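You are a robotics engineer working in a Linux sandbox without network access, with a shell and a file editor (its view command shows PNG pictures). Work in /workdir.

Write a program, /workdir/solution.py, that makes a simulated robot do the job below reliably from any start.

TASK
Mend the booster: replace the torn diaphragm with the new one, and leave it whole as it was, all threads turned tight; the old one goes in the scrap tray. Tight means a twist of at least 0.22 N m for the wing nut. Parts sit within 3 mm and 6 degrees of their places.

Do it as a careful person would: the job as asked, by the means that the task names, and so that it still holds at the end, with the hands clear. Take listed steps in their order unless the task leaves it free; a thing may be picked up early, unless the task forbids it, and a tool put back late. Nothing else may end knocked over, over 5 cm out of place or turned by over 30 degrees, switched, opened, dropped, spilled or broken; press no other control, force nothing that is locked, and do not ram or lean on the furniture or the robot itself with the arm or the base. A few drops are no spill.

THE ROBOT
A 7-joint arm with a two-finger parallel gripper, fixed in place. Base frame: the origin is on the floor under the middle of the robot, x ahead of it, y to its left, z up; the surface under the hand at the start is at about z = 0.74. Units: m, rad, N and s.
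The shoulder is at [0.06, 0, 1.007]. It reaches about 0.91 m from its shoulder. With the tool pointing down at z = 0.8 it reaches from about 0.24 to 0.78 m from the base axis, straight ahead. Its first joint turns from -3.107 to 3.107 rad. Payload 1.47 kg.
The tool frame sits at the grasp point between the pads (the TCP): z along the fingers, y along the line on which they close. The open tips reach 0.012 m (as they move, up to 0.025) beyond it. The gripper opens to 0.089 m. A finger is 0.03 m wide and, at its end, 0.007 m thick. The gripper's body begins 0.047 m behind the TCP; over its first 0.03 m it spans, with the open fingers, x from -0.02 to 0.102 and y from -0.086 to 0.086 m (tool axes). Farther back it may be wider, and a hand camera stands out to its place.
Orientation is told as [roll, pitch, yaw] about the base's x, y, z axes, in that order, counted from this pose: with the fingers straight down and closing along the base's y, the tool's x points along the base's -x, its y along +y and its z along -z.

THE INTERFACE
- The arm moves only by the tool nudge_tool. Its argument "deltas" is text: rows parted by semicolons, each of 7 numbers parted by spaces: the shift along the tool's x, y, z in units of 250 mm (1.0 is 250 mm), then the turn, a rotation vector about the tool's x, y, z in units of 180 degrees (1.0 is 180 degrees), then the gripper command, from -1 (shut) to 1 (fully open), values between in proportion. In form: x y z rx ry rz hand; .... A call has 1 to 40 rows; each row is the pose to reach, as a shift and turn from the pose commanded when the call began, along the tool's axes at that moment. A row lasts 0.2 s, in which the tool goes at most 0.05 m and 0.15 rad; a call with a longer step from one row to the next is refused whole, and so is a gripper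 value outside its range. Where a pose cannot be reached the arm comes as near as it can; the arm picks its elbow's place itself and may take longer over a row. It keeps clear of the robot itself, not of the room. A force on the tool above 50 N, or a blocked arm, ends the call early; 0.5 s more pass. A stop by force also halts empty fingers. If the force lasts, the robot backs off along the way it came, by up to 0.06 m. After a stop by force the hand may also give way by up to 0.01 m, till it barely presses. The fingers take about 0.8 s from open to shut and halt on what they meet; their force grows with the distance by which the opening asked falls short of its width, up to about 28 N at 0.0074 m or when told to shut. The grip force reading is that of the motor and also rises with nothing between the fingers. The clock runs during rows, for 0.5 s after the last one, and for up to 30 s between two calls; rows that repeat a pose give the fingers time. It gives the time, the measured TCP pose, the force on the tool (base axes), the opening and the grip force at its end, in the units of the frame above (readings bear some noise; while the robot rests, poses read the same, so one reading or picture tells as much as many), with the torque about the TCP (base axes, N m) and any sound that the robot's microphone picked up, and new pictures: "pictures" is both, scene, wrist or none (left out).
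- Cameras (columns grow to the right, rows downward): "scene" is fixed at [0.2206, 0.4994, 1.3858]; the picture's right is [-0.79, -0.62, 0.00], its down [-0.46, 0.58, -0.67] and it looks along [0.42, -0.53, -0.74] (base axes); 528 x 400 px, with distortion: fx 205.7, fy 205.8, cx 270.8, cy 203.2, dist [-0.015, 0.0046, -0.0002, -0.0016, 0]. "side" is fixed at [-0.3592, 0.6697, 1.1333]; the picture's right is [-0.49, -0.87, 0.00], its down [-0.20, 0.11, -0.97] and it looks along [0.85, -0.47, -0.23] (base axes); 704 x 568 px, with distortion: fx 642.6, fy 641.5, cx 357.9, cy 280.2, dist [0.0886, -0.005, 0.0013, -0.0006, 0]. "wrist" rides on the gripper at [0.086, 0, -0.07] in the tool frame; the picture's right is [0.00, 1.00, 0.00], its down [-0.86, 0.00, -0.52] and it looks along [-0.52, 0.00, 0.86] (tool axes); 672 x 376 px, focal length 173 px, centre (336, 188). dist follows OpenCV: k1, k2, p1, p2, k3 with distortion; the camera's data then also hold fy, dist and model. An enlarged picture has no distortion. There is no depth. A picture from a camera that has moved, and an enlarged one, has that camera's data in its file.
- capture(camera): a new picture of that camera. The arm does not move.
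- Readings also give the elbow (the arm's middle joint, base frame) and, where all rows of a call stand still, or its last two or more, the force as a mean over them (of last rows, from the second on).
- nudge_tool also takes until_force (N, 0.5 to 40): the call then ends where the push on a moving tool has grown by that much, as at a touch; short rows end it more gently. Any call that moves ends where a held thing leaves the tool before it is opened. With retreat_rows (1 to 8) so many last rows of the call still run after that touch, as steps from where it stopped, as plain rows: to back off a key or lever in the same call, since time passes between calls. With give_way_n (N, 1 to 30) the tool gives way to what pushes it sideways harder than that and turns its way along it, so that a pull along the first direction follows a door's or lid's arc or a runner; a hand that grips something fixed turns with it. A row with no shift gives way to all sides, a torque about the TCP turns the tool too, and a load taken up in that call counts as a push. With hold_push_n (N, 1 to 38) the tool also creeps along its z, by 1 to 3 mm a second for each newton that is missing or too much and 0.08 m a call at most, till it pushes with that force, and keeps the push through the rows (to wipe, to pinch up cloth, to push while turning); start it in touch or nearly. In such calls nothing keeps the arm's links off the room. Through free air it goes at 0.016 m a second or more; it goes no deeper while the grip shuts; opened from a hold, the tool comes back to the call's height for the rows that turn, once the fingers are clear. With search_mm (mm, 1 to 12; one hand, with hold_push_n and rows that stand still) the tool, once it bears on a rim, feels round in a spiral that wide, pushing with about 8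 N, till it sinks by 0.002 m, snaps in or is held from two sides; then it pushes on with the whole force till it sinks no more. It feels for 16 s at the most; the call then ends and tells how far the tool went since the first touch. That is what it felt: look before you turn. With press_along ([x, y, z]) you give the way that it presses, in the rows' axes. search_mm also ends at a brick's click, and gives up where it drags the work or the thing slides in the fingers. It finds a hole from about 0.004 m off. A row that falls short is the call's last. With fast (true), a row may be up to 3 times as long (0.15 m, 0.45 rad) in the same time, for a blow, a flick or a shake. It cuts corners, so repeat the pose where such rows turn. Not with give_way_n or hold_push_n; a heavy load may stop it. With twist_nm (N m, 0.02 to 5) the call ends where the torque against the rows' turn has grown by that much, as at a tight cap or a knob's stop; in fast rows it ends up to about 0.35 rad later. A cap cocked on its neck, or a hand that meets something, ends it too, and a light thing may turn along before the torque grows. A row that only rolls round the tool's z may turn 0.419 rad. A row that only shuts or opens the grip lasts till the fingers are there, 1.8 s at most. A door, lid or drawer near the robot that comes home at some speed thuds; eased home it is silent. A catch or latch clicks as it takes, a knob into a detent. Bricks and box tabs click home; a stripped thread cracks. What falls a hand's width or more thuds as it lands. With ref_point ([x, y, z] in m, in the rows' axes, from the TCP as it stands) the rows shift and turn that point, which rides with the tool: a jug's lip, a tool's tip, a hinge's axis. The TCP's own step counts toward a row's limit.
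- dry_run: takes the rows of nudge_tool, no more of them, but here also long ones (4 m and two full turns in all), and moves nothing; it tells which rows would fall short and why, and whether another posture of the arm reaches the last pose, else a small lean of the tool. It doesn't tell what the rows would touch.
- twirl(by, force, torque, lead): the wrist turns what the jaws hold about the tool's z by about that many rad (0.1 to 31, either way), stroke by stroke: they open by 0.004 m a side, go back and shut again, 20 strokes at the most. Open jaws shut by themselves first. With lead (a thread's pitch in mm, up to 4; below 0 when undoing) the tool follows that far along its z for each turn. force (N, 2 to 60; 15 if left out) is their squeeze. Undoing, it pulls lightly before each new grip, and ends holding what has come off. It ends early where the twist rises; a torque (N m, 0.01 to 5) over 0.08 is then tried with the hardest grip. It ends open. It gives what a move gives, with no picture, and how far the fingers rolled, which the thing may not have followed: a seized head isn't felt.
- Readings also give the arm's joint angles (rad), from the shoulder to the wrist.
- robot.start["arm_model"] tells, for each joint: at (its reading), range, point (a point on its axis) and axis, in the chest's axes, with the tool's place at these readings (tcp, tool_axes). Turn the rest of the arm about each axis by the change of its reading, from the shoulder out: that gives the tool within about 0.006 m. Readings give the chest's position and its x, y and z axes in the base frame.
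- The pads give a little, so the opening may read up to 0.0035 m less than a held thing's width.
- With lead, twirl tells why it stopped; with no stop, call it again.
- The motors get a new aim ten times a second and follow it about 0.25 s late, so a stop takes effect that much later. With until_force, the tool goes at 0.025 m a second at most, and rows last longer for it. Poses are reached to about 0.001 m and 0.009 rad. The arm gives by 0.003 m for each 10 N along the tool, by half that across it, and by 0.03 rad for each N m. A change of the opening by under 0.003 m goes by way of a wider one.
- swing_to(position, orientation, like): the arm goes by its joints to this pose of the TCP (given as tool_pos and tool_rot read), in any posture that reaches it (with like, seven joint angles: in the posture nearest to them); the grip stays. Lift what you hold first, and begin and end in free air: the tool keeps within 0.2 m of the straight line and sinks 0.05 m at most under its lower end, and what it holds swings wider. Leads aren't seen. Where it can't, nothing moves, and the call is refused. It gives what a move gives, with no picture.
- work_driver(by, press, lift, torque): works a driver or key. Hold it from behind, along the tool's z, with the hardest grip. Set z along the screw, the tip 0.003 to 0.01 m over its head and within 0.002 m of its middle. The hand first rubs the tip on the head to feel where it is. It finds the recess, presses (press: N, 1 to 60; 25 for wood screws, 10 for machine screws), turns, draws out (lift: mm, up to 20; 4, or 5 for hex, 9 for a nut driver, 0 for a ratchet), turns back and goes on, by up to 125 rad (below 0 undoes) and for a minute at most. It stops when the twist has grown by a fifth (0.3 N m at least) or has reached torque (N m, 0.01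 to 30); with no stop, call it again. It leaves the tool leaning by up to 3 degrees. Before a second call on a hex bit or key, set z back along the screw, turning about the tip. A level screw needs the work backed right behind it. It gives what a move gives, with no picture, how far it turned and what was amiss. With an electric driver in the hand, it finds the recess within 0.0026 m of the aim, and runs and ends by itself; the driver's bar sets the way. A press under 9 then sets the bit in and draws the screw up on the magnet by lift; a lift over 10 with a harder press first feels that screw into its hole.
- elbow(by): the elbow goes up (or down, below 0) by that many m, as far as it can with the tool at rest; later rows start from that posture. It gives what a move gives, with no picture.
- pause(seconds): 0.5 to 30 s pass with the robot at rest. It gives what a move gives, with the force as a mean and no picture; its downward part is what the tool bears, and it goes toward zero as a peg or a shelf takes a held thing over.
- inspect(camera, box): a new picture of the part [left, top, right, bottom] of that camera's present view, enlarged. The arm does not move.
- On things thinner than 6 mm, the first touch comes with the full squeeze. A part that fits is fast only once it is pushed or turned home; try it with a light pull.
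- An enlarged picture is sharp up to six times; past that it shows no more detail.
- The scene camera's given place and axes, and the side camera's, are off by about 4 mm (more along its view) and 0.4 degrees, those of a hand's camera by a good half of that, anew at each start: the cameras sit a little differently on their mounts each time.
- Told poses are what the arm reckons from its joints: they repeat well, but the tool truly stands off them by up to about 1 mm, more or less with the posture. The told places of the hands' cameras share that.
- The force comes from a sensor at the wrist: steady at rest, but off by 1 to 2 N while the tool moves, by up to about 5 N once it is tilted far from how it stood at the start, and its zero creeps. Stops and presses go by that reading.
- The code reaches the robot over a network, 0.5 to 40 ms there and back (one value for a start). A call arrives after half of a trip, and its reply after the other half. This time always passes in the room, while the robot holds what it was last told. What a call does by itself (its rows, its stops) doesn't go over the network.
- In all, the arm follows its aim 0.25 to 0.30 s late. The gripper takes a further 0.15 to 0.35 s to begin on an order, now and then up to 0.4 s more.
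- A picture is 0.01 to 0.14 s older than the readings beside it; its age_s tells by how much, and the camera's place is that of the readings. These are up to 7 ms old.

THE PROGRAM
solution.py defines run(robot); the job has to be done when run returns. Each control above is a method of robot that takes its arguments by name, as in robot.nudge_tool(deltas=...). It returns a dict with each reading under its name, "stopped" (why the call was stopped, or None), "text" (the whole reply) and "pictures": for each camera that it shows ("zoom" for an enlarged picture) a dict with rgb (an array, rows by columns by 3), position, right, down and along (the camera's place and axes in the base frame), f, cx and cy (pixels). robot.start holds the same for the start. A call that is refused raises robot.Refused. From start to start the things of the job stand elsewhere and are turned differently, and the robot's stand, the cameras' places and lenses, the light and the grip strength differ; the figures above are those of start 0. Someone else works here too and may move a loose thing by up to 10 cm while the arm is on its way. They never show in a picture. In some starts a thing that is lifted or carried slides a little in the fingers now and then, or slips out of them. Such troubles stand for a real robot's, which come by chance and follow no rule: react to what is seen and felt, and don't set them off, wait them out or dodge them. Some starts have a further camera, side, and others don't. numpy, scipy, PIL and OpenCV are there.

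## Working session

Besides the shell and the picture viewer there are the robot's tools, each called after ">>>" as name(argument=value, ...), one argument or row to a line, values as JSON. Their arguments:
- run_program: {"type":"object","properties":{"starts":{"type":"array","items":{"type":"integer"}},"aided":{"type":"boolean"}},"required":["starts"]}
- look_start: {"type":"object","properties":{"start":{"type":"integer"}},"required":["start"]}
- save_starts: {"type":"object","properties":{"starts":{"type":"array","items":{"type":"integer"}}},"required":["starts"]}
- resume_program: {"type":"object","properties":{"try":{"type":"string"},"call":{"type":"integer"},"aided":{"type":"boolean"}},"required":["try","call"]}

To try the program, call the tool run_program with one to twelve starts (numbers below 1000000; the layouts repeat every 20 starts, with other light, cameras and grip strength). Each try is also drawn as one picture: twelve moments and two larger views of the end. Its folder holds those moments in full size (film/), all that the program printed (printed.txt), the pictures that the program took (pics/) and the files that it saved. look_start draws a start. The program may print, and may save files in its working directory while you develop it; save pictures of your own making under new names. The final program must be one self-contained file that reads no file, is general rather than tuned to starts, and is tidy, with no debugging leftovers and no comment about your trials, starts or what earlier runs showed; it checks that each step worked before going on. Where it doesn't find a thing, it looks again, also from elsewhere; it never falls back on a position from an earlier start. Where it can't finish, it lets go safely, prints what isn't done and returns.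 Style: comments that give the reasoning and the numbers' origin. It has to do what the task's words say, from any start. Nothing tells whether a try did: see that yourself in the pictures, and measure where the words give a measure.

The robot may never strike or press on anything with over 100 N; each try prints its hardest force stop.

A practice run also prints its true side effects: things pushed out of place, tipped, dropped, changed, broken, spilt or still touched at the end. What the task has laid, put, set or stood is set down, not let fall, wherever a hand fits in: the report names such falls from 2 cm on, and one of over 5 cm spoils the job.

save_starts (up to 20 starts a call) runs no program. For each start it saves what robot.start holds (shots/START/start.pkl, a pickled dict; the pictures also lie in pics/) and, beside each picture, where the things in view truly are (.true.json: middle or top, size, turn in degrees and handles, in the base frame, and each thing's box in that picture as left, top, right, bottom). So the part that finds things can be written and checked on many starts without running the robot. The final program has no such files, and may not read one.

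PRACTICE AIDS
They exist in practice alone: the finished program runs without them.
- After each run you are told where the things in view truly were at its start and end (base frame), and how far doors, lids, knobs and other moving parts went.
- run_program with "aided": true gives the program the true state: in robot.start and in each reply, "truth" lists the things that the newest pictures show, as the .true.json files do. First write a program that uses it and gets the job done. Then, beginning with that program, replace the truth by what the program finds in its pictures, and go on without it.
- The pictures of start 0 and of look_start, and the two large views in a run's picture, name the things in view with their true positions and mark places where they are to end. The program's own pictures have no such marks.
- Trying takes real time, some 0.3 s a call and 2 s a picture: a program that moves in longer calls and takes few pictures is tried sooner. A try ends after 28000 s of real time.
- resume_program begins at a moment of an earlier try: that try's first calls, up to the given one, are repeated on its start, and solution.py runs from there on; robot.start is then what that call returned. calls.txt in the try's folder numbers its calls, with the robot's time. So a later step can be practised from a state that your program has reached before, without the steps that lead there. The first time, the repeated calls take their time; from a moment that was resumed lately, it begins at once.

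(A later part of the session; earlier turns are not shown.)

```bash
cd /workdir && sed -n 301,570p src/e_bench.py
```

```text
        for yaw in yaws:
            hand = self.upright_over(pose(*place + [0, 0, self.hang(np.eye(4))], yaw))
            if self.arm.reaches(hand) and self.bench.side_room(apply(hand, OPEN_HAND.corners)) > 0:
                with contextlib.suppress(Short):
                    self.travel(hand, None if self.held else OPEN)
                    return True
        return False

    def go_over(self, thing, T, yaws=None):
        """Take the hand to where its camera sees the thing large, and if it can, not hidden by the pump."""
        points = apply(T, thing.shape.points)
        place = np.r_[T[:2, 3], points[:, 2].max() + (0.15 if thing is self.tray else 0.04)]

        def hidden(yaw):
            camera = self.aloft(pose(*place, yaw)) @ self.mount
            return in_sight(points, camera[:3, 3], self.around(thing, T)).mean() < 0.7

        return self.hover(place, sorted(self.handy_yaws(place) if yaws is None else yaws, key=hidden))

    def lookouts(self, thing):
        """Places, each with a picture of the bench round it: the thing's last place, then by the pump."""
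        spots = list(apply(self.body.pose, [(x, self.bench.ahead * 0.06, 0) for x in (0, -0.22, 0.22)]))
        for spot in spots if thing.pose is None else [thing.pose[:3, 3]] + spots:
            place = pose(*spot[:2], self.level_of(), yaw_of(self.body.pose))
            for turn in (0, np.pi / 2):
                if self.hover(raised(place, 0.18)[:3, 3], np.add(self.handy_yaws(spot), turn)):
                    yield place, self.close_view(thing.shape, place, np.array([0.14, 0.14, 0]))

    def rooms(self, thing, T):
        """How far the thing, at T, is from each of the others."""
        return np.array([distance(thing.shape, T, t.shape, t.pose) for t in self.standing(thing)])

    def plausible(self, thing, T, doubt=6 * MM):
        """Whether the thing can be there: over its seat, or else sunk into nothing by more than the doubt."""
        if thing is self.tray or (thing.seat is not None and gap(T, thing.seat) < 12 * MM
                                  and T[2, 3] > thing.seat[2, 3] - 4 * MM):
            return True
        # The tray's shape is rough, and any other part can push a nut aside.
        others = self.standing(thing, self.tray, *self.nuts * (thing not in self.nuts))
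        return thing.shape.lowest(T) > self.level_of() - doubt and all(
            distance(thing.shape, T, t.shape, t.pose) > -doubt and np.linalg.norm((T - t.pose)[:3, 3]) > 12 * MM
            for t in others)

    def likelihood(self, thing, lie, T):
        """How likely (0 to 1) the thing is to rest in that lie at T: on the pump, level, or against another thing."""
        U = T @ lie.pose
        if not (self.plausible(thing, U) and self.bench.covers(thing.shape.footing(U)[None, :3, 3])[0]):
            return 0.0
        propped = tilt_of(T) < 8 * DEG and T[2, 3] < self.level_of(3) or self.rooms(thing, U).min() < 8 * MM
        return 1.0 if U[2, 3] > self.level_of(50) or propped and self.plausible(thing, U, 3 * MM) else 0.65

    def filled(self, thing, T, view):
        """How far (0 to 1) the inside of the outline looks like a part, and not like wood or the pump's foot."""
        points = apply(T, thing.shape.points)
        inner = 0.7 * points + 0.3 * points.mean(0)
        inner = inner[view.free_sight(inner, self.around(thing, T))]
        if thing in (self.old, self.tray) or self.bench.wood is None or not len(inner):
            return 1.0
        return np.interp(self.bench.grey(view, inner).mean(), [0.2, 0.45], [0, 1])

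    def sightings(self, thing, view, lies, place, half_size):
        """Where on the bench round a place the thing seems to lie, the likeliest pose first."""
        pitch, found = min(0.15 * thing.shape.radius, 8 * MM), []
        places = place @ step(grid(*(span(half, pitch) for half in half_size), [0], [0], [0], [0]))
        places = places[self.bench.covers(places[:, :3, 3])]
        for t in self.standing(thing, self.tray, self.body):
            places = places[np.linalg.norm(places[:, :3, 3] - t.pose[:3, 3], axis=1) > 0.5 * t.shape.radius]
        for lie in lies:
            turns = step(grid([0], [0], [0], [0], [0], np.arange(0, lie.period - 0.01, 15 * DEG)))
            for T in view.candidates(lie.look, (places[:, None] @ turns).reshape(-1, 4, 4), pitch, 5):
                T, support = view.locate(lie.look, T, [pitch, pitch, 0, 0, 0, 10 * DEG], tries=2)
                if support > SURE and self.plausible(thing, T @ lie.pose) and self.filled(thing, T @ lie.pose, view):
                    found.append((T, support))
        return sorted(found, key=score, reverse=True)

    def guesses(self, thing):
        """Where to look closely for a lost thing: places, each with its slack and the lies to try."""
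        anyhow = [12 * MM, 12 * MM, 0, 0, 0, np.pi]
        if thing.pose is not None:
            foot = thing.shape.footing(thing.pose)
            yield at_height(foot, self.level_of()) if foot[2, 3] < self.level_of(3) else foot, anyhow, thing.lies
        if thing.seat is not None and (thing.pose is None or gap(thing.pose, thing.seat) < 0.08):
            # What falls from the fingers over its seat can land on it, or stick anywhere on the way down.
            yield raised(thing.seat, 6.5 * MM * (thing in (self.old, self.new))), anyhow, thing.lies
            spin = 3 * DEG if thing in self.holed else np.pi
            for z in np.arange(thing.seat[2, 3] + 8 * MM, self.level_of(STUD_TOP + 10), 20 * MM):
                yield at_height(thing.seat, z), [5 * MM, 5 * MM, 10 * MM, 10 * DEG, 14 * DEG, spin], thing.lies[:1]
        # Someone may have moved it by up to 0.1 m, and what falls does not roll much farther.
        for T in apart((T for lookout in self.lookouts(thing) for T in self.leads(thing, *lookout)), 8 * MM):
            yield T, anyhow, thing.lies

    def leads(self, thing, place, view):
        """Where a picture of the bench suggests the thing: at new grey patches, and then by its outline."""
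        if thing not in (self.old, self.tray):
            area = ConvexHull(thing.shape.corners[:, :2]).volume / Bench.CELL ** 2
            patches = self.bench.patches(view, self.blockers(thing))
            for cells in sorted(patches, key=lambda cells: abs(np.log(2 * len(cells) / area)))[:3]:
                yield pose(*(cells.min(0) + cells.max(0)) / 2)
        if thing in self.holed and self.setbacks:
            # It may hang by one hole on a stud, swung round and tipped till it jams.
            heights = np.arange(SEATS["plate"], STUD_TOP, 4) * MM
            pivots = step(grid((-STUD * MM, STUD * MM), [0], heights, [0], [0], np.arange(0, 360, 4) * DEG))
            arms = [leaning(12 * DEG) @ pose(STUD * MM, yaw=yaw) for yaw in np.arange(0, thing.period, np.pi)]
            for T in view.candidates(thing.look, np.concatenate([self.body.pose @ pivots @ U for U in arms]), 3 * MM, 2):
                T, support = view.locate(thing.look, T, [3 * MM] * 3 + [8 * DEG] * 3, self.around(thing, T))
                if support > SURE and self.plausible(thing, T):
                    yield T
        for lies in thing.lies[:1], thing.lies[1:]:
            yield from (T for T, _ in self.sightings(thing, view, lies, place, (0.15, 0.15))[:3])

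    def recognise(self, thing, place, slack, lies):
        """Look closely at a place for the thing in any of those lies; gives its pose and how well that fits."""
        if not self.go_over(thing, place):
            return place, 0.0
        views, around, fits = [self.close_view(thing.shape, place, 20 * MM)], self.around(thing, place), []

        def judged(T, support, lie):
            # A small piece of an outline fits almost anywhere.
            seen = min(view.share_seen(lie.look, T, around) for view in views)
            # In a single picture, a highlight can give bright metal any colour.
            filled = max(0.6 * (len(views) == 1), *(self.filled(thing, T @ lie.pose, view) for view in views))
            return T, support * min(seen / 0.6, 1) * filled * self.likelihood(thing, lie, T), lie

        for lie in lies:
            T = place
            for _ in range(2):    # the turn of a round thing shows only once its middle is known
                T, support = views[0].locate(lie.look, T, np.minimum(slack, lie.period / 2), around)
            fits.append((T, support, lie))
            if thing is self.tray or lie is lies[0] and score(judged(*fits[0])) > CERTAIN:
                return judged(*fits[0])[:2]
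        if max(score(judged(*found)) for found in fits) < CERTAIN:
            # It may lie on the pump's foot or in the tray, or lean on something.
            askew = [10 * MM, 10 * MM, 7 * MM, 24 * DEG, 24 * DEG, 15 * DEG]
            fits += [(*views[0].locate(lie.look, raised(T, 4 * MM), askew, around), lie)
                     for T, support, lie in sorted(fits, key=score)[-2:] if support > SURE / 2]
        fits = sorted((judged(*found) for found in fits), key=score, reverse=True)[:3]
        T, support, lie = fits[0]
        # One picture tells little about depth and tilt, so a second one from another side has to agree.
        yaws = yaw_of(self.arm.aim) + np.array([90, -90, 135, -135, 180]) * DEG
        if support < SURE or not self.go_over(thing, T @ lie.pose, yaws):
            return T @ lie.pose, 0.0
        views.append(self.close_view(thing.shape, T @ lie.pose, 10 * MM))
        near, found = np.r_[[5 * MM] * 3, [7 * DEG] * 3], []
        for T, _, lie in fits:
            for trial in (T, near), (T, near * [1, 1, 0, 0, 0, 1]), (views[1].locate(lie.look, T, near, around)[0], near):
                found.append(judged(*fit(lie.look, views, *trial, 3 * MM, around)[:2], lie))
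        T, support, lie = max(found, key=score)
        return T @ lie.pose, support

    def find(self, thing):
        """Measure where the thing is now: where it was last seen, or else anywhere about the pump."""
        last, best = thing.pose, (None, SURE)
        if last is not None and not thing.fallen() and self.plausible(thing, last) and self.go_over(thing, last):
            shift = (3 if thing.on_pump() else 30 if thing is self.tray else 8) * MM
            spin = 3 * DEG if thing.on_pump() and thing in self.holed else thing.period / 2
            # After trouble, a fair likeness at the expected place is not enough.
            least = CERTAIN if self.setbacks or thing is self.tray else SURE
            if self.measure(thing, last, [shift, shift, 0, 0, 0, spin], least):
                best = thing.pose, 1.0
        for guess in self.guesses(thing) if best[1] < CERTAIN else ():
            best = max(best, self.recognise(thing, *guess), key=score)
            if best[1] > CERTAIN or best[1] > AGREED and thing is not self.old and best[0][2, 3] < self.level_of(50):
                break
        thing.pose = best[0]
        if thing.pose is None:
            raise Trouble("the %s is nowhere to be seen" % thing.name)
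        if last is not None and not thing.fallen():
            # Of the turns that look alike, it most likely has the one nearest to its last.
            change = yaw_of(level(thing.pose)) - yaw_of(level(last))
            thing.pose = thing.pose @ pose(yaw=wrap(change, thing.period) - change)

    # ---- the first look round ----

    def spot_pump(self):
        """Find the pump roughly: in the first picture, or else from places along an arc before the robot."""
        arm, surface = self.arm, 0.74    # the task gives the bench's height roughly
        yaws = span(82.5, 15)[1:] * DEG
        anywhere = step(grid(np.arange(0, 0.85, 0.008), span(0.8, 0.008), [surface], [0], [0], yaws))
        view = self.view(self.picture)
        for bearing in (0.0, 0.8, -0.8, None):
            found = [view.locate(WHOLE_PUMP, T, [12 * MM, 12 * MM, 0, 0, 0, 15 * DEG])
                     for T in view.candidates(WHOLE_PUMP, anywhere, 0.008, 4)]
            yield from (T for T, support in sorted(found, key=score, reverse=True)[:2] if support > SURE)
            if bearing is not None:
                place = arm.shoulder[:2] + 0.38 * np.array([np.cos(bearing), np.sin(bearing)])
                arm.move(at_height(arm.aim, surface + 0.38))
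                arm.move(*arm.line(pose(*place, surface + 0.38, bearing - 2.0)))
                view = self.wide_view()

    def calibrate(self, rough):
        """Measure the pump and the camera's mount, which is some mm off; gives wide pictures on the way.

        An error of the mount turns with the hand and the pump does not, so opposite views part the two."""
        arm, close, wide, found = self.arm, [], [], []
        self.body.pose = rough
        easy, other = self.handy_yaws(rough[:3, 3])
        across = arm.bearing(rough) - np.pi
        for yaw, ahead in ((other, 0), (across, 0), (easy, 0.07), (easy, 0)):
            hand = pose(*rough[:2, 3], self.level_of(225), yaw) @ pose(ahead)
            if not arm.reaches(hand):
                continue
            self.travel(hand, OPEN)
            view = self.close_view(WHOLE_PUMP, rough, 8 * MM)
            T, support = view.locate(WHOLE_PUMP, rough, [12 * MM, 12 * MM, 8 * MM, 0, 0, 4 * DEG])
            if support > SURE:
                close.append(view)
                found.append(T)
            elif not close:
                return None
            if not ahead:
                wide.append(self.wide_view())
        if len(close) < 3:
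            return None
        # The pump as seen = the pump, less the mount's error; heights stay mixed up till the touch below.
        equations = np.vstack([np.c_[np.eye(3), -view.hand[:3, :2]] for view in close])
        answer = np.linalg.lstsq(equations, np.concatenate([T[:3, 3] for T in found]), rcond=None)[0]
        pump, self.mount = pose(*answer[:3], yaw_of(found[-1])), pose(*answer[3:]) @ self.mount

        # The shut fingers, turned to pass between the nuts, feel the bar's height.
        self.body.pose = pump
        bar_top = self.level_of(SEATS["nut"]) + tip_reach(0)
        yaw = min(yaw_of(pump) + np.array([-0.5, 0.5]) * np.pi, key=lambda y: abs(arm.wrist_at(pose(*pump[:3, 3], y))))
        self.travel(pose(*pump[:2, 3], bar_top + 0.04, yaw), 0.0)
        if not arm.touch_down(bar_top + 6 * MM, beyond=16 * MM):
            return None
        lift = arm.pose[2, 3] - bar_top
        pump, self.mount = raised(pump, lift), raised(self.mount, lift)
        arm.move(raised(arm.aim, 0.05))

        for view in close + wide:
            view.camera = view.hand @ self.mount
        self.body.pose, support, correction = fit(WHOLE_PUMP, close, pump, [2 * MM, 2 * MM, 0, 0, 0, DEG], 1.5 * MM,
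                                                  mount_slack=[2 * MM] * 3 + [0.3 * DEG] * 3)
        self.mount = self.mount @ correction
        for view in close + wide:
            view.camera = view.hand @ self.mount
        # The pump's y is to point along the head's red barb.
        heads = np.array([self.body.pose @ pose(z=SEATS["head"] * MM, yaw=yaw) for yaw in (0, np.pi)])
        self.body.pose = self.body.pose @ pose(yaw=np.pi * sum(v.tint_match(HEAD, heads) for v in close).argmax())
        return wide if support > SURE else None

    def survey(self):
        """Find the pump, the tray and the new diaphragm, and map the bench."""
        told_mount = self.mount
        for rough in self.spot_pump():
            self.mount = told_mount
            views = self.calibrate(rough)
            if views:
                break
        else:
            self.body.pose = None
            raise Trouble("the pump is nowhere to be seen")
        for thing, seat in ((self.old, "diaphragm"), (self.plate, "plate"), (self.head, "head"), (self.bar, "bar")):
            thing.pose = thing.seat = self.body.pose @ pose(z=SEATS[seat] * MM)
        for nut, side in zip(self.nuts, (-1, 1)):
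            nut.pose = nut.seat = self.body.pose @ pose(side * STUD * MM, 0, SEATS["nut"] * MM)
        self.bench = Bench(self.body.pose, self.arm.shoulder)
        for thing in (self.tray, self.new):
            # Of what seems to be the thing in one picture, that counts which fits all of them best.
            sighted = [T for view in views
                       for T, _ in self.sightings(thing, view, thing.lies[:1], self.body.pose, (0.4, 0.25))]
            found = [fit(thing.look, views, T, [4 * MM, 4 * MM, 0, 0, 0, 4 * DEG], 3 * MM, self.blockers(thing))
                     for T in sighted]
            thing.pose = max(found, key=score)[0] if found else None
        for view in views:
            self.bench.note(view, self.blockers())
        for thing in (self.tray, self.new):
            if thing.pose is None:
                self.find(thing)
        self.new.seat = self.old.seat
```

```bash
cd /workdir && sed -n 1,310p src/f_job.py
```

```text
# --------------------------------------------------------------------------------------
# The job.
# --------------------------------------------------------------------------------------

PITCH = 1.0 * MM         # of the studs' thread
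THREAD_TOP = 152.1       # a nut slides down the stud's plain tip to this height (mm), and takes the thread there
NUT_ROOM = 46 * MM       # the opening at which the fingers turn past the wings, which span 36 mm
TIGHT = 0.33             # N m: the task's 0.22, 0.03 that even a running nut takes, and twice the readings' scatter
PAD = 15.5 * MM          # half a finger's width
DIP = -38                # degrees; leaning this far, the hand has its camera 8 mm over the fingertips
# How the hand may lean to set a thing down: about its y, or about its x till the knuckles come near the bench.
LEANS = step(np.radians([(0, 0, 0, 0, angle, 0) for angle in range(DIP, 81, 2)]
                        + [(0, 0, 0, angle, 0, 0) for angle in (-45, 45)]))


class Job(Scene):

    # ---- taking things ----

    def best_grasp(self, thing):
        """The grasp with the most room and the least turning: the hand's pose in the thing's axes,
        the opening to come down with, and whether the thing can be put in place from that grasp; or None."""
        arm, options = self.arm, []
        easy = self.handy_yaws(thing.pose[:3, 3])[0]
        plain = [(turn, 0, True) for turn in range(0, 180, 15 if thing in (self.old, self.new) else 180)]
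        for (turn, shift, proper), flip in itertools.product(plain + [(*g, False) for g in thing.askew], (0, 180)):
            grasp = thing.grasp((turn + flip) * DEG, shift * MM)
            hand = level(thing.pose) @ grasp
            if arm.reaches(hand):
                cost = abs(wrap(yaw_of(hand) - easy)) + 10 * (not proper)
                if thing is self.new:    # between the studs the palm has most room when it stands across their line
                    cost += 3 * abs(wrap(turn * DEG, 60 * DEG))
                options += [(cost, grasp, thing.width + 20 * MM, proper),
                            (cost + 1, grasp, thing.width + 9 * MM, proper)]
        most, best = (-MM if thing.on_pump() else max(self.least_room() - 5 * MM, -MM)), None
        for _, grasp, opening, proper in sorted(options, key=lambda option: option[0]):
            if most > (MM if thing.on_pump() or not proper else 6 * MM):
                break
            room = self.clearance(level(thing.pose) @ grasp, opening, thing)
            if room > most + MM:
                most, best = room, (grasp, opening, proper)
        return best

    def least_room(self):
        """The room to leave round the fingers; more after each setback, for a fall may have shifted the neighbours."""
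        return 2 * MM * max(self.setbacks, 1)

    def shut_on(self, thing):
        self.arm.set_grip(0)
        if abs(self.arm.opening - thing.width) > 3 * MM:
            raise Trouble("the fingers missed the %s" % thing.name)

    def pick_up(self, thing, grasp, opening):
        """Grip the upright thing and lift it clear."""
        arm = self.arm
        self.travel(self.aloft(level(thing.pose) @ grasp), opening)
        # A last look, from close by: it is the most exact, and someone may have moved the thing meanwhile.
        for _ in range(2):
            seen = thing.pose
            arm.settle(raised(level(seen) @ grasp, thing.shape.corners[:, 2].max() - thing.tips + 8 * MM))
            if not self.measure(thing, seen, [4 * MM, 4 * MM, 0, 0, 0, 6 * DEG]):
                raise Trouble("the %s is no longer where it was" % thing.name)
            if gap(seen, thing.pose) < 1.5 * MM:
                break
        if not arm.glide((level(thing.pose) @ grasp)[2, 3]):
            raise Trouble("the fingers met something beside the %s" % thing.name)
        self.shut_on(thing)
        if thing in self.nuts and thing.on_pump():
            self.unscrew(thing)
        self.lift(thing)
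        self.in_hand[1, 3] = 0    # the jaws have centred the thing between them

    def lift(self, thing):
        arm = self.arm
        self.held, arm.load, self.in_hand = thing, arm.opening, inv(arm.pose) @ thing.pose
        if not arm.glide(self.free_height(thing), force=12):
            raise Trouble("the %s is caught" % thing.name)

    def take(self, thing):
        """Get a proper grip on the thing. If it has fallen over or lies in a tight corner, it is first set right."""
        for _ in range(6):
            self.find(thing)
            if self.setbacks:
                self.check_neighbours(thing)
            grasp, opening, proper = not thing.fallen() and self.best_grasp(thing) or [None] * 3
            if grasp is not None:
                self.pick_up(thing, grasp, opening)
                if proper:
                    return
                self.park(thing)
            elif self.pinch(thing):
                self.turn_over(thing)
            else:
                self.drag_out(thing)
        raise Trouble("the hand gets no proper grip on the %s" % thing.name)

    def check_neighbours(self, thing):
        """Measure the loose parts beside a thing anew; it may have pushed them as it fell."""
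        for t in self.standing(thing, self.body, self.tray):
            if not (t.on_pump() or t.fallen()) and distance(thing.shape, thing.pose, t.shape, t.pose) < 30 * MM:
                self.measure(t, t.pose, [15 * MM, 15 * MM, 0, 0, 0, t.period / 2], AGREED)

    def free_height(self, thing):
        """How high the hand must go for the held thing to be off the studs, or just off the bench."""
        if gap(thing.pose, self.body.pose) < 0.08 and thing.pose[2, 3] > self.level_of(50):
            return self.level_of(STUD_TOP + 8) + self.hang(self.arm.aim)
        return self.arm.aim[2, 3] + 10 * MM

    def check_hold(self):
        """Measure how the held thing lies in the hand. It can slide along the pads and swivel between them."""
        thing, arm = self.held, self.arm
        view = self.close_view(thing.shape, arm.pose @ self.in_hand, 10 * MM)
        near = [(shape, T) for shape, T in self.blockers(thing) if gap(T, arm.pose) < 0.1]
        # The search runs in the hand's axes, about the middle of the pads' hold.
        pads = pose(z=4 * MM - tip_reach(thing.width))
        in_pads = inv(pads) @ self.in_hand
        shape = thing.shape.seen_from(in_pads)
        # A nut turns till its wings meet the pads; what is held by a round side turns freely.
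        spin = (1 if thing is self.bar else 22 if thing in self.nuts else 18) * DEG
        T, support = view.locate(shape, arm.pose @ pads, [13 * MM, 0.8 * MM, 10 * MM, 0, 25 * DEG, spin], near, tries=8)
        if support < 0.3:
            raise Trouble("the %s lies oddly in the fingers" % thing.name)
        self.in_hand = inv(arm.pose) @ T @ in_pads

    # ---- putting things ----

    def release(self, spare=9 * MM):
        """Open a little, so as to push nothing aside, and go straight up."""
        thing, arm = self.held, self.arm
        thing.pose = arm.pose @ self.in_hand
        self.held = None
        if abs(arm.aim[2, 1]) > 0.5:    # one finger is under the thing and near the bench; it is drawn out lengthwise
            arm.set_grip(arm.load + 7 * MM)
            arm.move(arm.aim @ pose(z=12 * MM))
        else:
            arm.set_grip(arm.load + spare)
        self.come_up()

    def set_down(self, target):
        """Lower the held thing onto a surface, and let go once that is felt."""
        arm = self.arm
        self.check_hold()
        hand = target @ inv(self.in_hand)
        # If the thing has slid up between the pads, the fingertips touch first.
        hand = raised(hand, max(0, target[2, 3] - hand_shape(round(arm.load / MM), False).lowest(hand)))
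        self.travel(raised(hand, 25 * MM + max(0, self.level_of(12) - target[2, 3])))
        touched = arm.touch_down(hand[2, 3], beyond=12 * MM)
        if not touched or arm.pose[2, 3] > hand[2, 3] + 8 * MM:
            arm.move(self.aloft(arm.aim))
            return False
        self.release()
        return True

    def spots(self):
        """Points of the bench beside and before the pump, the nearest first."""
        spots = grid(span(0.32, 0.02), self.bench.ahead * np.arange(-0.04, 0.145, 0.02), [0])
        return apply(self.body.pose, sorted(spots, key=np.linalg.norm))

    def has_room(self, thing, T, room):
        """Whether the bench is bare round the thing at T; room is 1 for a comfortable margin."""
        return (self.bench.depth_in(self.bench.bare, apply(T, thing.shape.points)).min() > 15 * MM * room
                and all(distance(thing.shape, T, t.shape, t.pose) > 30 * MM * room for t in self.standing()))

    def free_places(self, thing):
        """Bare places on the bench for the held thing: roomy ones first, and of those the nearest to the pump."""
        arm = self.arm
        for room, spot in itertools.product((1, 0.5, 0.2), self.spots()):
            for yaw in self.handy_yaws(spot):
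                target = pose(*spot, yaw + self.yaw_in_hand())
                hand = target @ inv(self.in_hand)
                again = pose(*spot, yaw) @ thing.grasp()
                if (all(map(arm.reaches, (hand, self.aloft(hand), again))) and self.has_room(thing, target, room)
                        and all(self.clearance(T, thing.width + 20 * MM) > 12 * MM * room for T in (hand, again))):
                    yield target
                    break

    def yaw_in_hand(self):
        """Of the turns of the held thing that its plain grip allows, the one nearest to its present turn."""
        yaw = yaw_of(level(self.in_hand))
        return yaw if self.held in (self.old, self.new) else yaw - wrap(yaw, np.pi)

    def park(self, thing):
        """Set the held thing down on the bench."""
        if tilt_of(self.in_hand) > 35 * DEG:
            return self.turn_over(thing)
        for target in itertools.islice(apart(self.free_places(thing)), 3):
            with contextlib.suppress(Short):
                self.travel(self.aloft(target @ inv(self.in_hand)))
                if self.set_down(target):
                    thing.pose = target
                    return
        raise Trouble("there is no free place for the %s" % thing.name)

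    def take_off(self, thing):
        if thing not in self.nuts and not self.setbacks:
            self.bench.note(self.wide_view(), self.blockers())
        self.take(thing)
        self.park(thing)
        self.find(thing)

    def in_tray(self):
        inside = (inv(self.tray.pose) @ self.old.shape.footing(self.old.pose))[:3, 3]
        return (np.abs(inside) < np.array([42, 27, 8]) * MM).all()

    def scrap(self, thing):
        """Lay the torn diaphragm in the tray, near its middle, the jaws closing the way that has most room."""
        arm = self.arm
        if self.setbacks > 2 and thing.pose is not None and self.in_tray():    # it fell in, and lies too awkwardly
            return
        self.take(thing)
        self.find(self.tray)
        options = []
        for x, y, turn in grid((0, -15 * MM, 15 * MM), (0, -12 * MM, 12 * MM), np.arange(8) * np.pi / 4):
            target = self.tray.pose @ pose(x, y, TRAY_FLOOR, turn + yaw_of(level(self.in_hand)))
            hand = target @ inv(self.in_hand)
            if arm.reaches(hand) and arm.reaches(self.aloft(hand)):
                options.append((np.hypot(x, y) + 0.01 * abs(arm.wrist_at(hand) - arm.wrist), target, hand))
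        for _, target, hand in sorted(options, key=lambda option: option[0]):
            if self.clearance(hand, thing.width + 9 * MM) > 3 * MM:
                self.travel(self.aloft(hand))
                if self.set_down(target):
                    thing.pose = target
                    self.find(thing)
                    self.find(self.tray)
                    if self.in_tray():
                        return
                break
        raise Trouble("the torn diaphragm did not get into the tray")

    def seat_pose(self, thing):
        """The thing's place, turned, if its symmetry allows, as suits the hand that holds it."""
        arm = self.arm
        if thing in self.nuts:
            # Screwing starts with the wrist a quarter turn before its middle.
            return pose(*thing.seat[:3, 3], arm.bearing(thing.seat) - np.pi / 2 + yaw_of(level(self.in_hand)))
        turns = np.arange(3) * thing.period if thing is self.new else [0]
        options = [thing.seat @ pose(yaw=turn) for turn in turns]
        return min(options, key=lambda T: abs(wrap(yaw_of(level(T @ inv(self.in_hand))) - yaw_of(thing.seat), np.pi))
                   + 5 * (not arm.reaches(T @ inv(self.in_hand))))

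    def insert(self, thing, entry_mm, seat_mm):
        """Lower the held thing past the height where it must find its way in, down to where it comes to rest."""
        arm = self.arm

        def hand_for(height_mm):
            return at_height(self.seat_pose(thing), self.level_of(height_mm)) @ inv(self.in_hand)

        def take_aim(height_mm):
            """Aim, and aim again as long as a look shows that the thing has shifted in the fingers."""
            for _ in range(4):
                before = self.in_hand
                arm.settle(hand_for(height_mm))
                self.check_hold()
                if np.abs(apply(self.in_hand - before, thing.shape.corners))[:, :2].max() < 0.8 * MM:
                    break

        self.travel(self.aloft(hand_for(STUD_TOP + 8)))
        for attempt in range(4):
            self.check_hold()
            if self.clearance(hand_for(seat_mm), thing.width + 9 * MM) < -MM:
                break
            if entry_mm < STUD_TOP - 20:
                arm.settle(hand_for(STUD_TOP + 8))
                if not arm.glide(hand_for(entry_mm + 8)[2, 3]):
                    break
            take_aim(entry_mm + 8)
            rest, entry = hand_for(seat_mm)[2, 3], hand_for(entry_mm)[2, 3]
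            touched = arm.touch_down(entry, beyond=5 * MM)
            if not touched and seat_mm < entry_mm - 15:
                # With one hole on its stud and the other beside it the part tips, and soon it would jam.
                self.check_hold()
                if tilt_of(arm.pose @ self.in_hand) > 4 * DEG:
                    arm.glide(hand_for(STUD_TOP + 8)[2, 3], force=15)
                    continue
            touched = touched or arm.touch_down(rest)
            if touched and arm.pose[2, 3] > rest + 2.5 * MM:
                touched = arm.touch_down(arm.pose[2, 3] - 2 * MM, beyond=5 * MM) or arm.touch_down(rest)
            # A first miss may be due to a late slide, which a new look tells better than groping does.
            if touched and arm.pose[2, 3] > rest + 2.5 * MM and attempt:
                touched = arm.feel_in()
            if touched and arm.pose[2, 3] < rest + 2.5 * MM:
                return
            arm.glide(hand_for(STUD_TOP + 8)[2, 3], force=15)
        raise Trouble("the %s did not go in" % thing.name)

    def put_on(self, thing):
        """Put the new diaphragm into its recess, or a part onto the studs."""
        self.take(thing)
        seat_mm = (thing.seat[2, 3] - self.level_of()) / MM
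        self.insert(thing, seat_mm + 6.5 if thing is self.new else STUD_TOP, seat_mm)
        self.release()
        self.go_over(thing, thing.seat)
        if not (self.measure(thing, thing.pose, [3 * MM] * 3 + [2 * DEG, 2 * DEG, 5 * DEG]) and thing.seated()):
            raise Trouble("the %s does not sit right" % thing.name)

    # ---- things that have fallen over, or that an upright hand cannot get at ----
    # The hand grips such a thing while it leans one way, and sets it down while it leans the
    # other way. That turns it by some 107 degrees, and from there it tips onto its underside.
    # The bar on its edge is leant sideways by 45 degrees; it loses its balance at 27.

    def pinches(self, thing):
        """The grips on a thing with the jaws closing level: the hand's pose, the width, and how far
        inside the pads' edges the handle lies."""
        T = thing.pose
        points, floor = apply(T, thing.shape.points), thing.shape.lowest(T)
        for (point, axis), lean, x in itertools.product(thing.handles, span(DIP, DIP / 3) * DEG, span(10, 5) * MM):
            at, along = apply(T, np.multiply(point, MM)), T[:3, :3] @ axis
            yaws = np.arctan2(along[1], along[0]) + [0, np.pi]
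            for yaw in yaw_of(T) + span(180, 15)[1:] * DEG if abs(along[2]) > 0.97 else yaws:
                # Leaning pads reach down with a corner only, which is to stay 1.5 mm off the bench.
```

```bash
cd /workdir && sed -n 311,600p src/f_job.py
```

```text
                tips = pose(*at, yaw) @ leaning(lean) @ pose(x, 0, -7 * MM)
                tips = at_height(tips, max(tips[2, 3], floor + 1.5 * MM + PAD * abs(np.sin(lean))))
                inside = apply(inv(tips), np.vstack([at, points]))
                depth = np.minimum(PAD - np.abs(inside[:, 0]), inside[:, 2])
                # The pads must cover the handle and meet it at opposite places, the same if they are 1.5 mm off.
                sure, maybe = inside[depth > 1.5 * MM], inside[depth > -1.5 * MM]
                if depth[0] > 2.5 * MM and np.ptp(maybe[:, 1]) < np.ptp(sure[:, 1]) + 1.5 * MM:
                    ys = sure[:, 1]
                    left, right = (sure[np.abs(ys - y) < 0.5 * MM].mean(0) for y in (ys.min(), ys.max()))
                    width = right[1] - left[1]
                    if 8 * MM < width < 60 * MM and np.linalg.norm((right - left)[::2]) < 0.4 * width:
                        yield tips @ pose(0, (left[1] + right[1]) / 2, tip_reach(width)), width, depth[0]

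    def best_lean(self, thing, in_hand, width):
        """The lean at which the hand sets the thing down most nearly upright, and the tilt that is then left."""
        up = LEANS[:, 2, :3]
        low, hand = ((points @ up.T).min(0) for points in (apply(in_hand, thing.shape.corners),
                                                           hand_shape(round(width / MM), True).corners))
        tilts = np.where(low < hand + 2 * MM, np.arccos(np.clip(up @ in_hand[:3, 2], -1, 1)), np.pi)
        return LEANS[tilts.argmin()], tilts.min()

    def pinch(self, thing):
        """Grip the thing so that it can be set upright, leaning no more than that takes; False if there is no way."""
        arm, options = self.arm, []
        for hand, width, depth in self.pinches(thing):
            if arm.reaches(hand):
                left = self.best_lean(thing, inv(hand) @ thing.pose, width)[1]
                cost = max(left, 30 * DEG) + 0.2 * tilt_of(hand) + 0.02 * abs(arm.wrist_at(hand)) - depth / MM * DEG
                options.append((cost, hand, width))
        for _, hand, width in sorted(options, key=lambda option: option[0]):
            opening = width + 12 * MM
            if (distance(hand_shape(round(opening / MM), True), hand, thing.shape, thing.pose) > 2 * MM
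                    and self.clearance(hand, opening, thing) > self.least_room() and self.can_lean(hand)):
                break
        else:
            return False
        self.lean_over(hand, opening)
        arm.settle(raised(hand, 30 * MM))
        if not arm.glide(hand[2, 3]):
            raise Trouble("the fingers met something beside the %s" % thing.name)
        arm.set_grip(0)
        if arm.opening < 5 * MM:
            raise Trouble("the fingers missed the %s" % thing.name)
        self.lift(thing)
        self.come_up()
        return True

    def turning_places(self, thing):
        """Poses at which the leaning hand has room to set the held thing down, and the thing to tip over."""
        arm, lean = self.arm, self.best_lean(thing, self.in_hand, self.arm.load)[0]
        fingers = hand_shape(round(arm.load / MM), True)
        height = -min(thing.shape.lowest(lean @ self.in_hand), fingers.lowest(lean) - 2.5 * MM)
        yaws = yaw_of(self.body.pose) + span(180, 15)[1:] * DEG
        for room, spot, yaw in itertools.product((1, 0.5, 0.2), self.spots(), yaws):
            hand = raised(pose(*spot, yaw) @ lean, height)
            # The wrist must not lean toward the shoulder, which would bring it low. It is to stay in front
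            # of the pump, and short of the bench's ends, where the forearm meets nothing.
            x, y, _ = apply(inv(self.body.pose) @ hand, [0, 0, 0.3])
            below = apply(self.body.pose, [[x, self.bench.ahead * 0.12, 0]])
            if (self.bench.ahead * y > 0.11 and self.bench.covers(below)[0]
                    and (apply(hand, [0, 0, arm.wrist_up]) - arm.shoulder) @ hand[:3, 2] > -0.03
                    and self.can_lean(hand)):
                lands = at_height(thing.shape.toppled(hand @ self.in_hand), spot[2])
                if (all(self.has_room(thing, T, room) for T in (lands, hand @ self.in_hand))
                        and all(self.clearance(T, OPEN) > 12 * MM * room for T in (hand, level(hand)))):
                    yield hand

    def turn_over(self, thing):
        """Set down a pinched thing, as nearly upright as the hand can lean."""
        arm = self.arm
        for hand in itertools.islice(apart(self.turning_places(thing)), 3):
            with contextlib.suppress(Short):
                self.lean_over(hand)
                arm.settle(raised(hand, 20 * MM))
                arm.touch_down(hand[2, 3], beyond=MM)
            if np.linalg.norm((arm.pose - hand)[:3, 3]) < 8 * MM:
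                self.release(20 * MM)
                thing.pose = at_height(thing.shape.toppled(thing.pose), self.level_of())
                return
            self.come_up()
        raise Trouble("the hand has no room to turn the %s over" % thing.name)

    def ways_out(self, thing):
        """Shifts that take a thing along the bench past everything else, those that end in most room first."""
        points, ways = apply(thing.pose, thing.shape.points), []
        on_rim = abs(thing.pose[2, 2]) < 0.35 and thing not in self.nuts
        least = np.minimum(self.rooms(thing, thing.pose), 3 * MM) - 2.5 * MM
        for angle in span(180, 20)[1:] * DEG:
            way = np.array([np.cos(angle), np.sin(angle), 0])
            if on_rim and abs(way @ thing.pose[:3, 2]) < 0.95:    # it is to tip over, not to roll away
                continue
            for length in np.arange(0.01, 0.105, 0.01):
                rooms = self.rooms(thing, pose(*length * way) @ thing.pose)
                if (rooms < least).any():
                    break
                room = min(rooms.min(), self.bench.depth_in(self.bench.bare, points + length * way).min(), 40 * MM)
                if room > 8 * MM and length > 0.025:
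                    ways.append((length * way, room - 0.1 * length))
        return [shift for shift, _ in sorted(ways, key=score, reverse=True)]

    def drag_out(self, thing):
        """Draw a thing that the hand has no room to grip into the open, under the shut fingertips."""
        arm, points = self.arm, apply(thing.pose, thing.shape.points)
        top = points[points[:, 2] > points[:, 2].max() - 4 * MM]
        for shift in self.ways_out(thing)[:12] if points[:, 2].min() < self.level_of(20) else ():
            # Pulled by a point ahead of its middle, the thing follows straight.
            spot = np.r_[(0.6 * top.mean(0) + 0.4 * top[(top @ shift).argmax()])[:2], top[:, 2].max()]
            for lean, yaw in grid((0, -15, 15, -30, 30), span(180, 30)[1:]) * DEG:
                start = pose(*spot, yaw_of(self.body.pose) + yaw) @ leaning(lean)
                start = start @ pose(-PAD * np.sign(lean), 0, tip_reach(0))    # leaning, they touch with a corner
                if all(self.can_lean(T) and self.clearance(T, 0, thing) > 3 * MM
                       for T in (pose(*share * shift) @ start for share in (0, 0.5, 1))):
                    self.lean_over(start, 0.0)
                    arm.move(raised(start, 20 * MM))
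                    if arm.touch_down(start[2, 3] + 3 * MM, beyond=spot[2] - self.level_of(2)):
                        arm.slide(shift)
                        thing.pose = pose(*shift) @ thing.pose
                    self.come_up()
                    return
        raise Trouble("the hand has no room to take the %s" % thing.name)

    # ---- the wing nuts ----

    def over_stud(self, nut, yaw):
        """The hand's pose for gripping a nut on its stud."""
        return pose(*nut.seat[:2, 3], nut.pose[2, 3], yaw) @ nut.grasp()

    def regrip(self, nut, way):
        """Let go, turn back past the wings to make room for a stroke that way (1: undoing), and grip the hub again."""
        arm = self.arm
        start = self.over_stud(nut, yaw_of(level(arm.aim)))
        rows = [(arm.aim, NUT_ROOM), (start, NUT_ROOM)]
        if way * arm.wrist_at(arm.aim) < -0.8:
            rows += arm.rolls(start, -way * np.pi, 0, NUT_ROOM)
        arm.load = None
        if not arm.send(rows + [rows[-1], (rows[-1][0], 0)]) or abs(arm.opening - nut.width) > 3 * MM:
            raise Trouble("the fingers missed the %s" % nut.name)

    def turn_nut(self, nut, angle, rest=0, **options):
        """Turn the gripped nut (above 0: undoing) and follow its thread."""
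        arm, before = self.arm, self.arm.aim
        rise = max(angle / (2 * np.pi) * PITCH, min(nut.seat[2, 3] - nut.pose[2, 3], 0))
        rows = arm.rolls(before, angle, rise, 0)
        arm.send(rows + rows[-1:] * rest, **options)
        turned = angle / 2 + wrap(yaw_of(inv(before) @ arm.aim) - angle / 2)
        nut.pose = raised(nut.pose @ pose(yaw=turned), rise * turned / angle)

    def stroke(self, nut, way, most=np.pi, **options):
        """Turn the nut that way till the wrist stands a quarter turn from its middle."""
        room = np.pi / 2 + way * self.arm.wrist_at(self.arm.aim)
        self.turn_nut(nut, way * np.clip(room, 0.01, most), **options)

    def holds_to_thread(self):
        """Pull lightly. The arm gives by 1 mm for 2 N, so a nut on its thread stays, and a free one comes along."""
        arm = self.arm
        start, z, force = arm.aim, arm.pose[2, 3], arm.force[2]
        arm.follow([raised(start, 4 * MM)], rest=2)
        holds = arm.pose[2, 3] < z + 2 * MM and arm.force[2] < force - 2.5
        arm.follow([start])
        return holds

    def unscrew(self, nut):
        """Undo the gripped nut in half turns till it comes free."""
        arm = self.arm
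        for _ in range(24):
            self.stroke(nut, 1)
            nut.pose = at_height(nut.pose, min(nut.pose[2, 3], self.level_of(THREAD_TOP)))
            start = arm.aim
            if nut.pose[2, 3] > self.level_of(THREAD_TOP - 0.6) and not self.holds_to_thread():
                # A nut may catch on the plain tip and stop the move, and come along all the same.
                arm.glide(start[2, 3] + 12 * MM, force=9)
                if arm.pose[2, 3] > start[2, 3] + 3 * MM:
                    nut.pose = level(arm.pose) @ inv(nut.grasp())
                    return
                arm.follow([start])
            self.regrip(nut, 1)
        raise Trouble("the %s does not come off" % nut.name)

    def screw_on(self, nut):
        """Set the nut on its stud and run it down to the bar by counted turns.

        The bar rests on the head's boss alone, so a nut that went on till it met resistance would tip it."""
        arm = self.arm
        self.take(nut)
        self.insert(nut, STUD_TOP, THREAD_TOP)
        # The first half turn is made about the stud, leaning on it, however the nut lies in the fingers.
        axis, start = pose(*nut.seat[:2, 3]), raised(arm.aim, -1.5 * MM)
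        arm.follow([axis @ pose(yaw=-k * np.pi / 23, z=-k * PITCH / 46) @ inv(axis) @ start for k in range(24)])
        nut.pose = pose(*nut.seat[:2, 3], self.level_of(THREAD_TOP) - PITCH / 2, yaw_of(level(arm.pose @ self.in_hand)))
        self.held, threaded = None, False
        for strokes in range(20):
            self.regrip(nut, -1)
            self.stroke(nut, -1, twist_nm=TIGHT)
            threaded = threaded or self.holds_to_thread()
            if not threaded and strokes == 2:
                raise Trouble("the %s did not take the thread" % nut.name)
            if not threaded:
                nut.pose = at_height(nut.pose, self.level_of(THREAD_TOP))
            if nut.pose[2, 3] < nut.seat[2, 3] + PITCH / 2:
                arm.set_grip(NUT_ROOM)
                arm.move(self.aloft(arm.aim))
                return
        raise Trouble("the %s binds before it is down" % nut.name)

    def tighten(self, nut):
        """Turn the nut in small steps till it bears the twist with the hand at rest."""
        arm = self.arm
        self.go_over(nut, nut.pose)
        if not self.measure(nut, nut.pose, [1.6 * MM, 1.6 * MM, 1.6 * MM, 0, 0, 45 * DEG]):
            raise Trouble("the %s is not on its stud" % nut.name)
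        hands = [self.over_stud(nut, yaw_of(nut.pose) + turn) for turn in (0, np.pi)]
        hand = min(hands, key=lambda T: abs(arm.wrist_at(T) + 0.6))
        self.travel(self.aloft(hand), NUT_ROOM)
        arm.settle(raised(hand, 26 * MM))
        if not arm.glide(hand[2, 3]):
            raise Trouble("the fingers met something beside the %s" % nut.name)
        zero = self.mean_twist()
        self.shut_on(nut)
        # The hub slips between the pads by 0.3 rad before the wings bear on them.
        self.turn_nut(nut, -0.2)
        for _ in range(150):
            # The twist grows by about 0.5 N m a radian, and by 4 against a nut that is tight already.
            self.turn_nut(nut, -0.08 if arm.twist - zero < TIGHT - 0.1 else -0.04, rest=2)
            if arm.twist - zero > TIGHT - 0.05 and self.mean_twist() - zero > TIGHT:
                arm.set_grip(NUT_ROOM)
                arm.move(self.aloft(arm.aim))
                return
            if arm.wrist_at(arm.aim) > arm.WRIST_ROOM - 0.2:
                self.regrip(nut, -1)
        raise Trouble("the %s does not get tight" % nut.name)

    def mean_twist(self):
        """The mean of four readings; single ones scatter by 0.07 N m while the wings bear on the pads."""
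        return np.mean([self.arm.twist] + [self.robot.pause(seconds=0.5)["wrist_torque"][2] for _ in range(3)])

    # ---- the whole ----

    def let_go(self):
        """After trouble: set down what is held, open the fingers and come clear."""
        arm = self.arm
        if self.held and arm.load:
            arm.glide(self.aloft(arm.aim)[2, 3], force=15)
            self.park(self.held)
        elif self.held:
            # The search for a fallen thing starts straight below the fingers.
            thing, self.held = self.held, None
            thing.pose = at_height(level(arm.pose @ self.in_hand), self.level_of())
            if thing.on_pump():
                thing.pose = at_height(thing.seat, self.level_of(THREAD_TOP)) if thing in self.nuts else thing.seat
        arm.set_grip(min(max(arm.opening + 9 * MM, 30 * MM), OPEN))
        if self.body.pose is not None:
            self.come_up()

    def stand_clear(self):
        place = self.body.pose[:3, 3] + [0, 0, 0.3]
        place[:2] += 0.25 * (self.arm.shoulder - place)[:2]
        self.travel(pose(*place, self.handy_yaws(place)[0]))

    def steps(self):
        first, second = self.nuts
        return ([("look round", self.survey)]
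                + [("take off the " + t.name, functools.partial(self.take_off, t))
                   for t in (first, second, self.bar, self.head, self.plate)]
                + [("put the torn diaphragm in the tray", functools.partial(self.scrap, self.old))]
                + [("put on the " + t.name, functools.partial(self.put_on, t))
                   for t in (self.new, self.plate, self.head, self.bar)]
                + [("screw on the " + t.name, functools.partial(self.screw_on, t)) for t in self.nuts]
                + [("tighten the " + t.name, functools.partial(self.tighten, t)) for t in (first, second, first)]
                + [("stand clear", self.stand_clear)])


def run(robot):
    job = Job(robot)
    todo = job.steps()
    while todo and job.setbacks < 6:
        name, action = todo[0]
        try:
            if job.setbacks:
                job.let_go()
            action()
            todo, job.setbacks = todo[1:], 0
        except (Trouble, robot.Refused) as why:
            print("Could not %s: %s" % (name, why))
            job.setbacks += 1
    if todo:
        with contextlib.suppress(Trouble, robot.Refused):
            job.let_go()
        print("Not done: " + "; ".join(name for name, _ in todo))
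    else:
        print("The booster is mended.")
```

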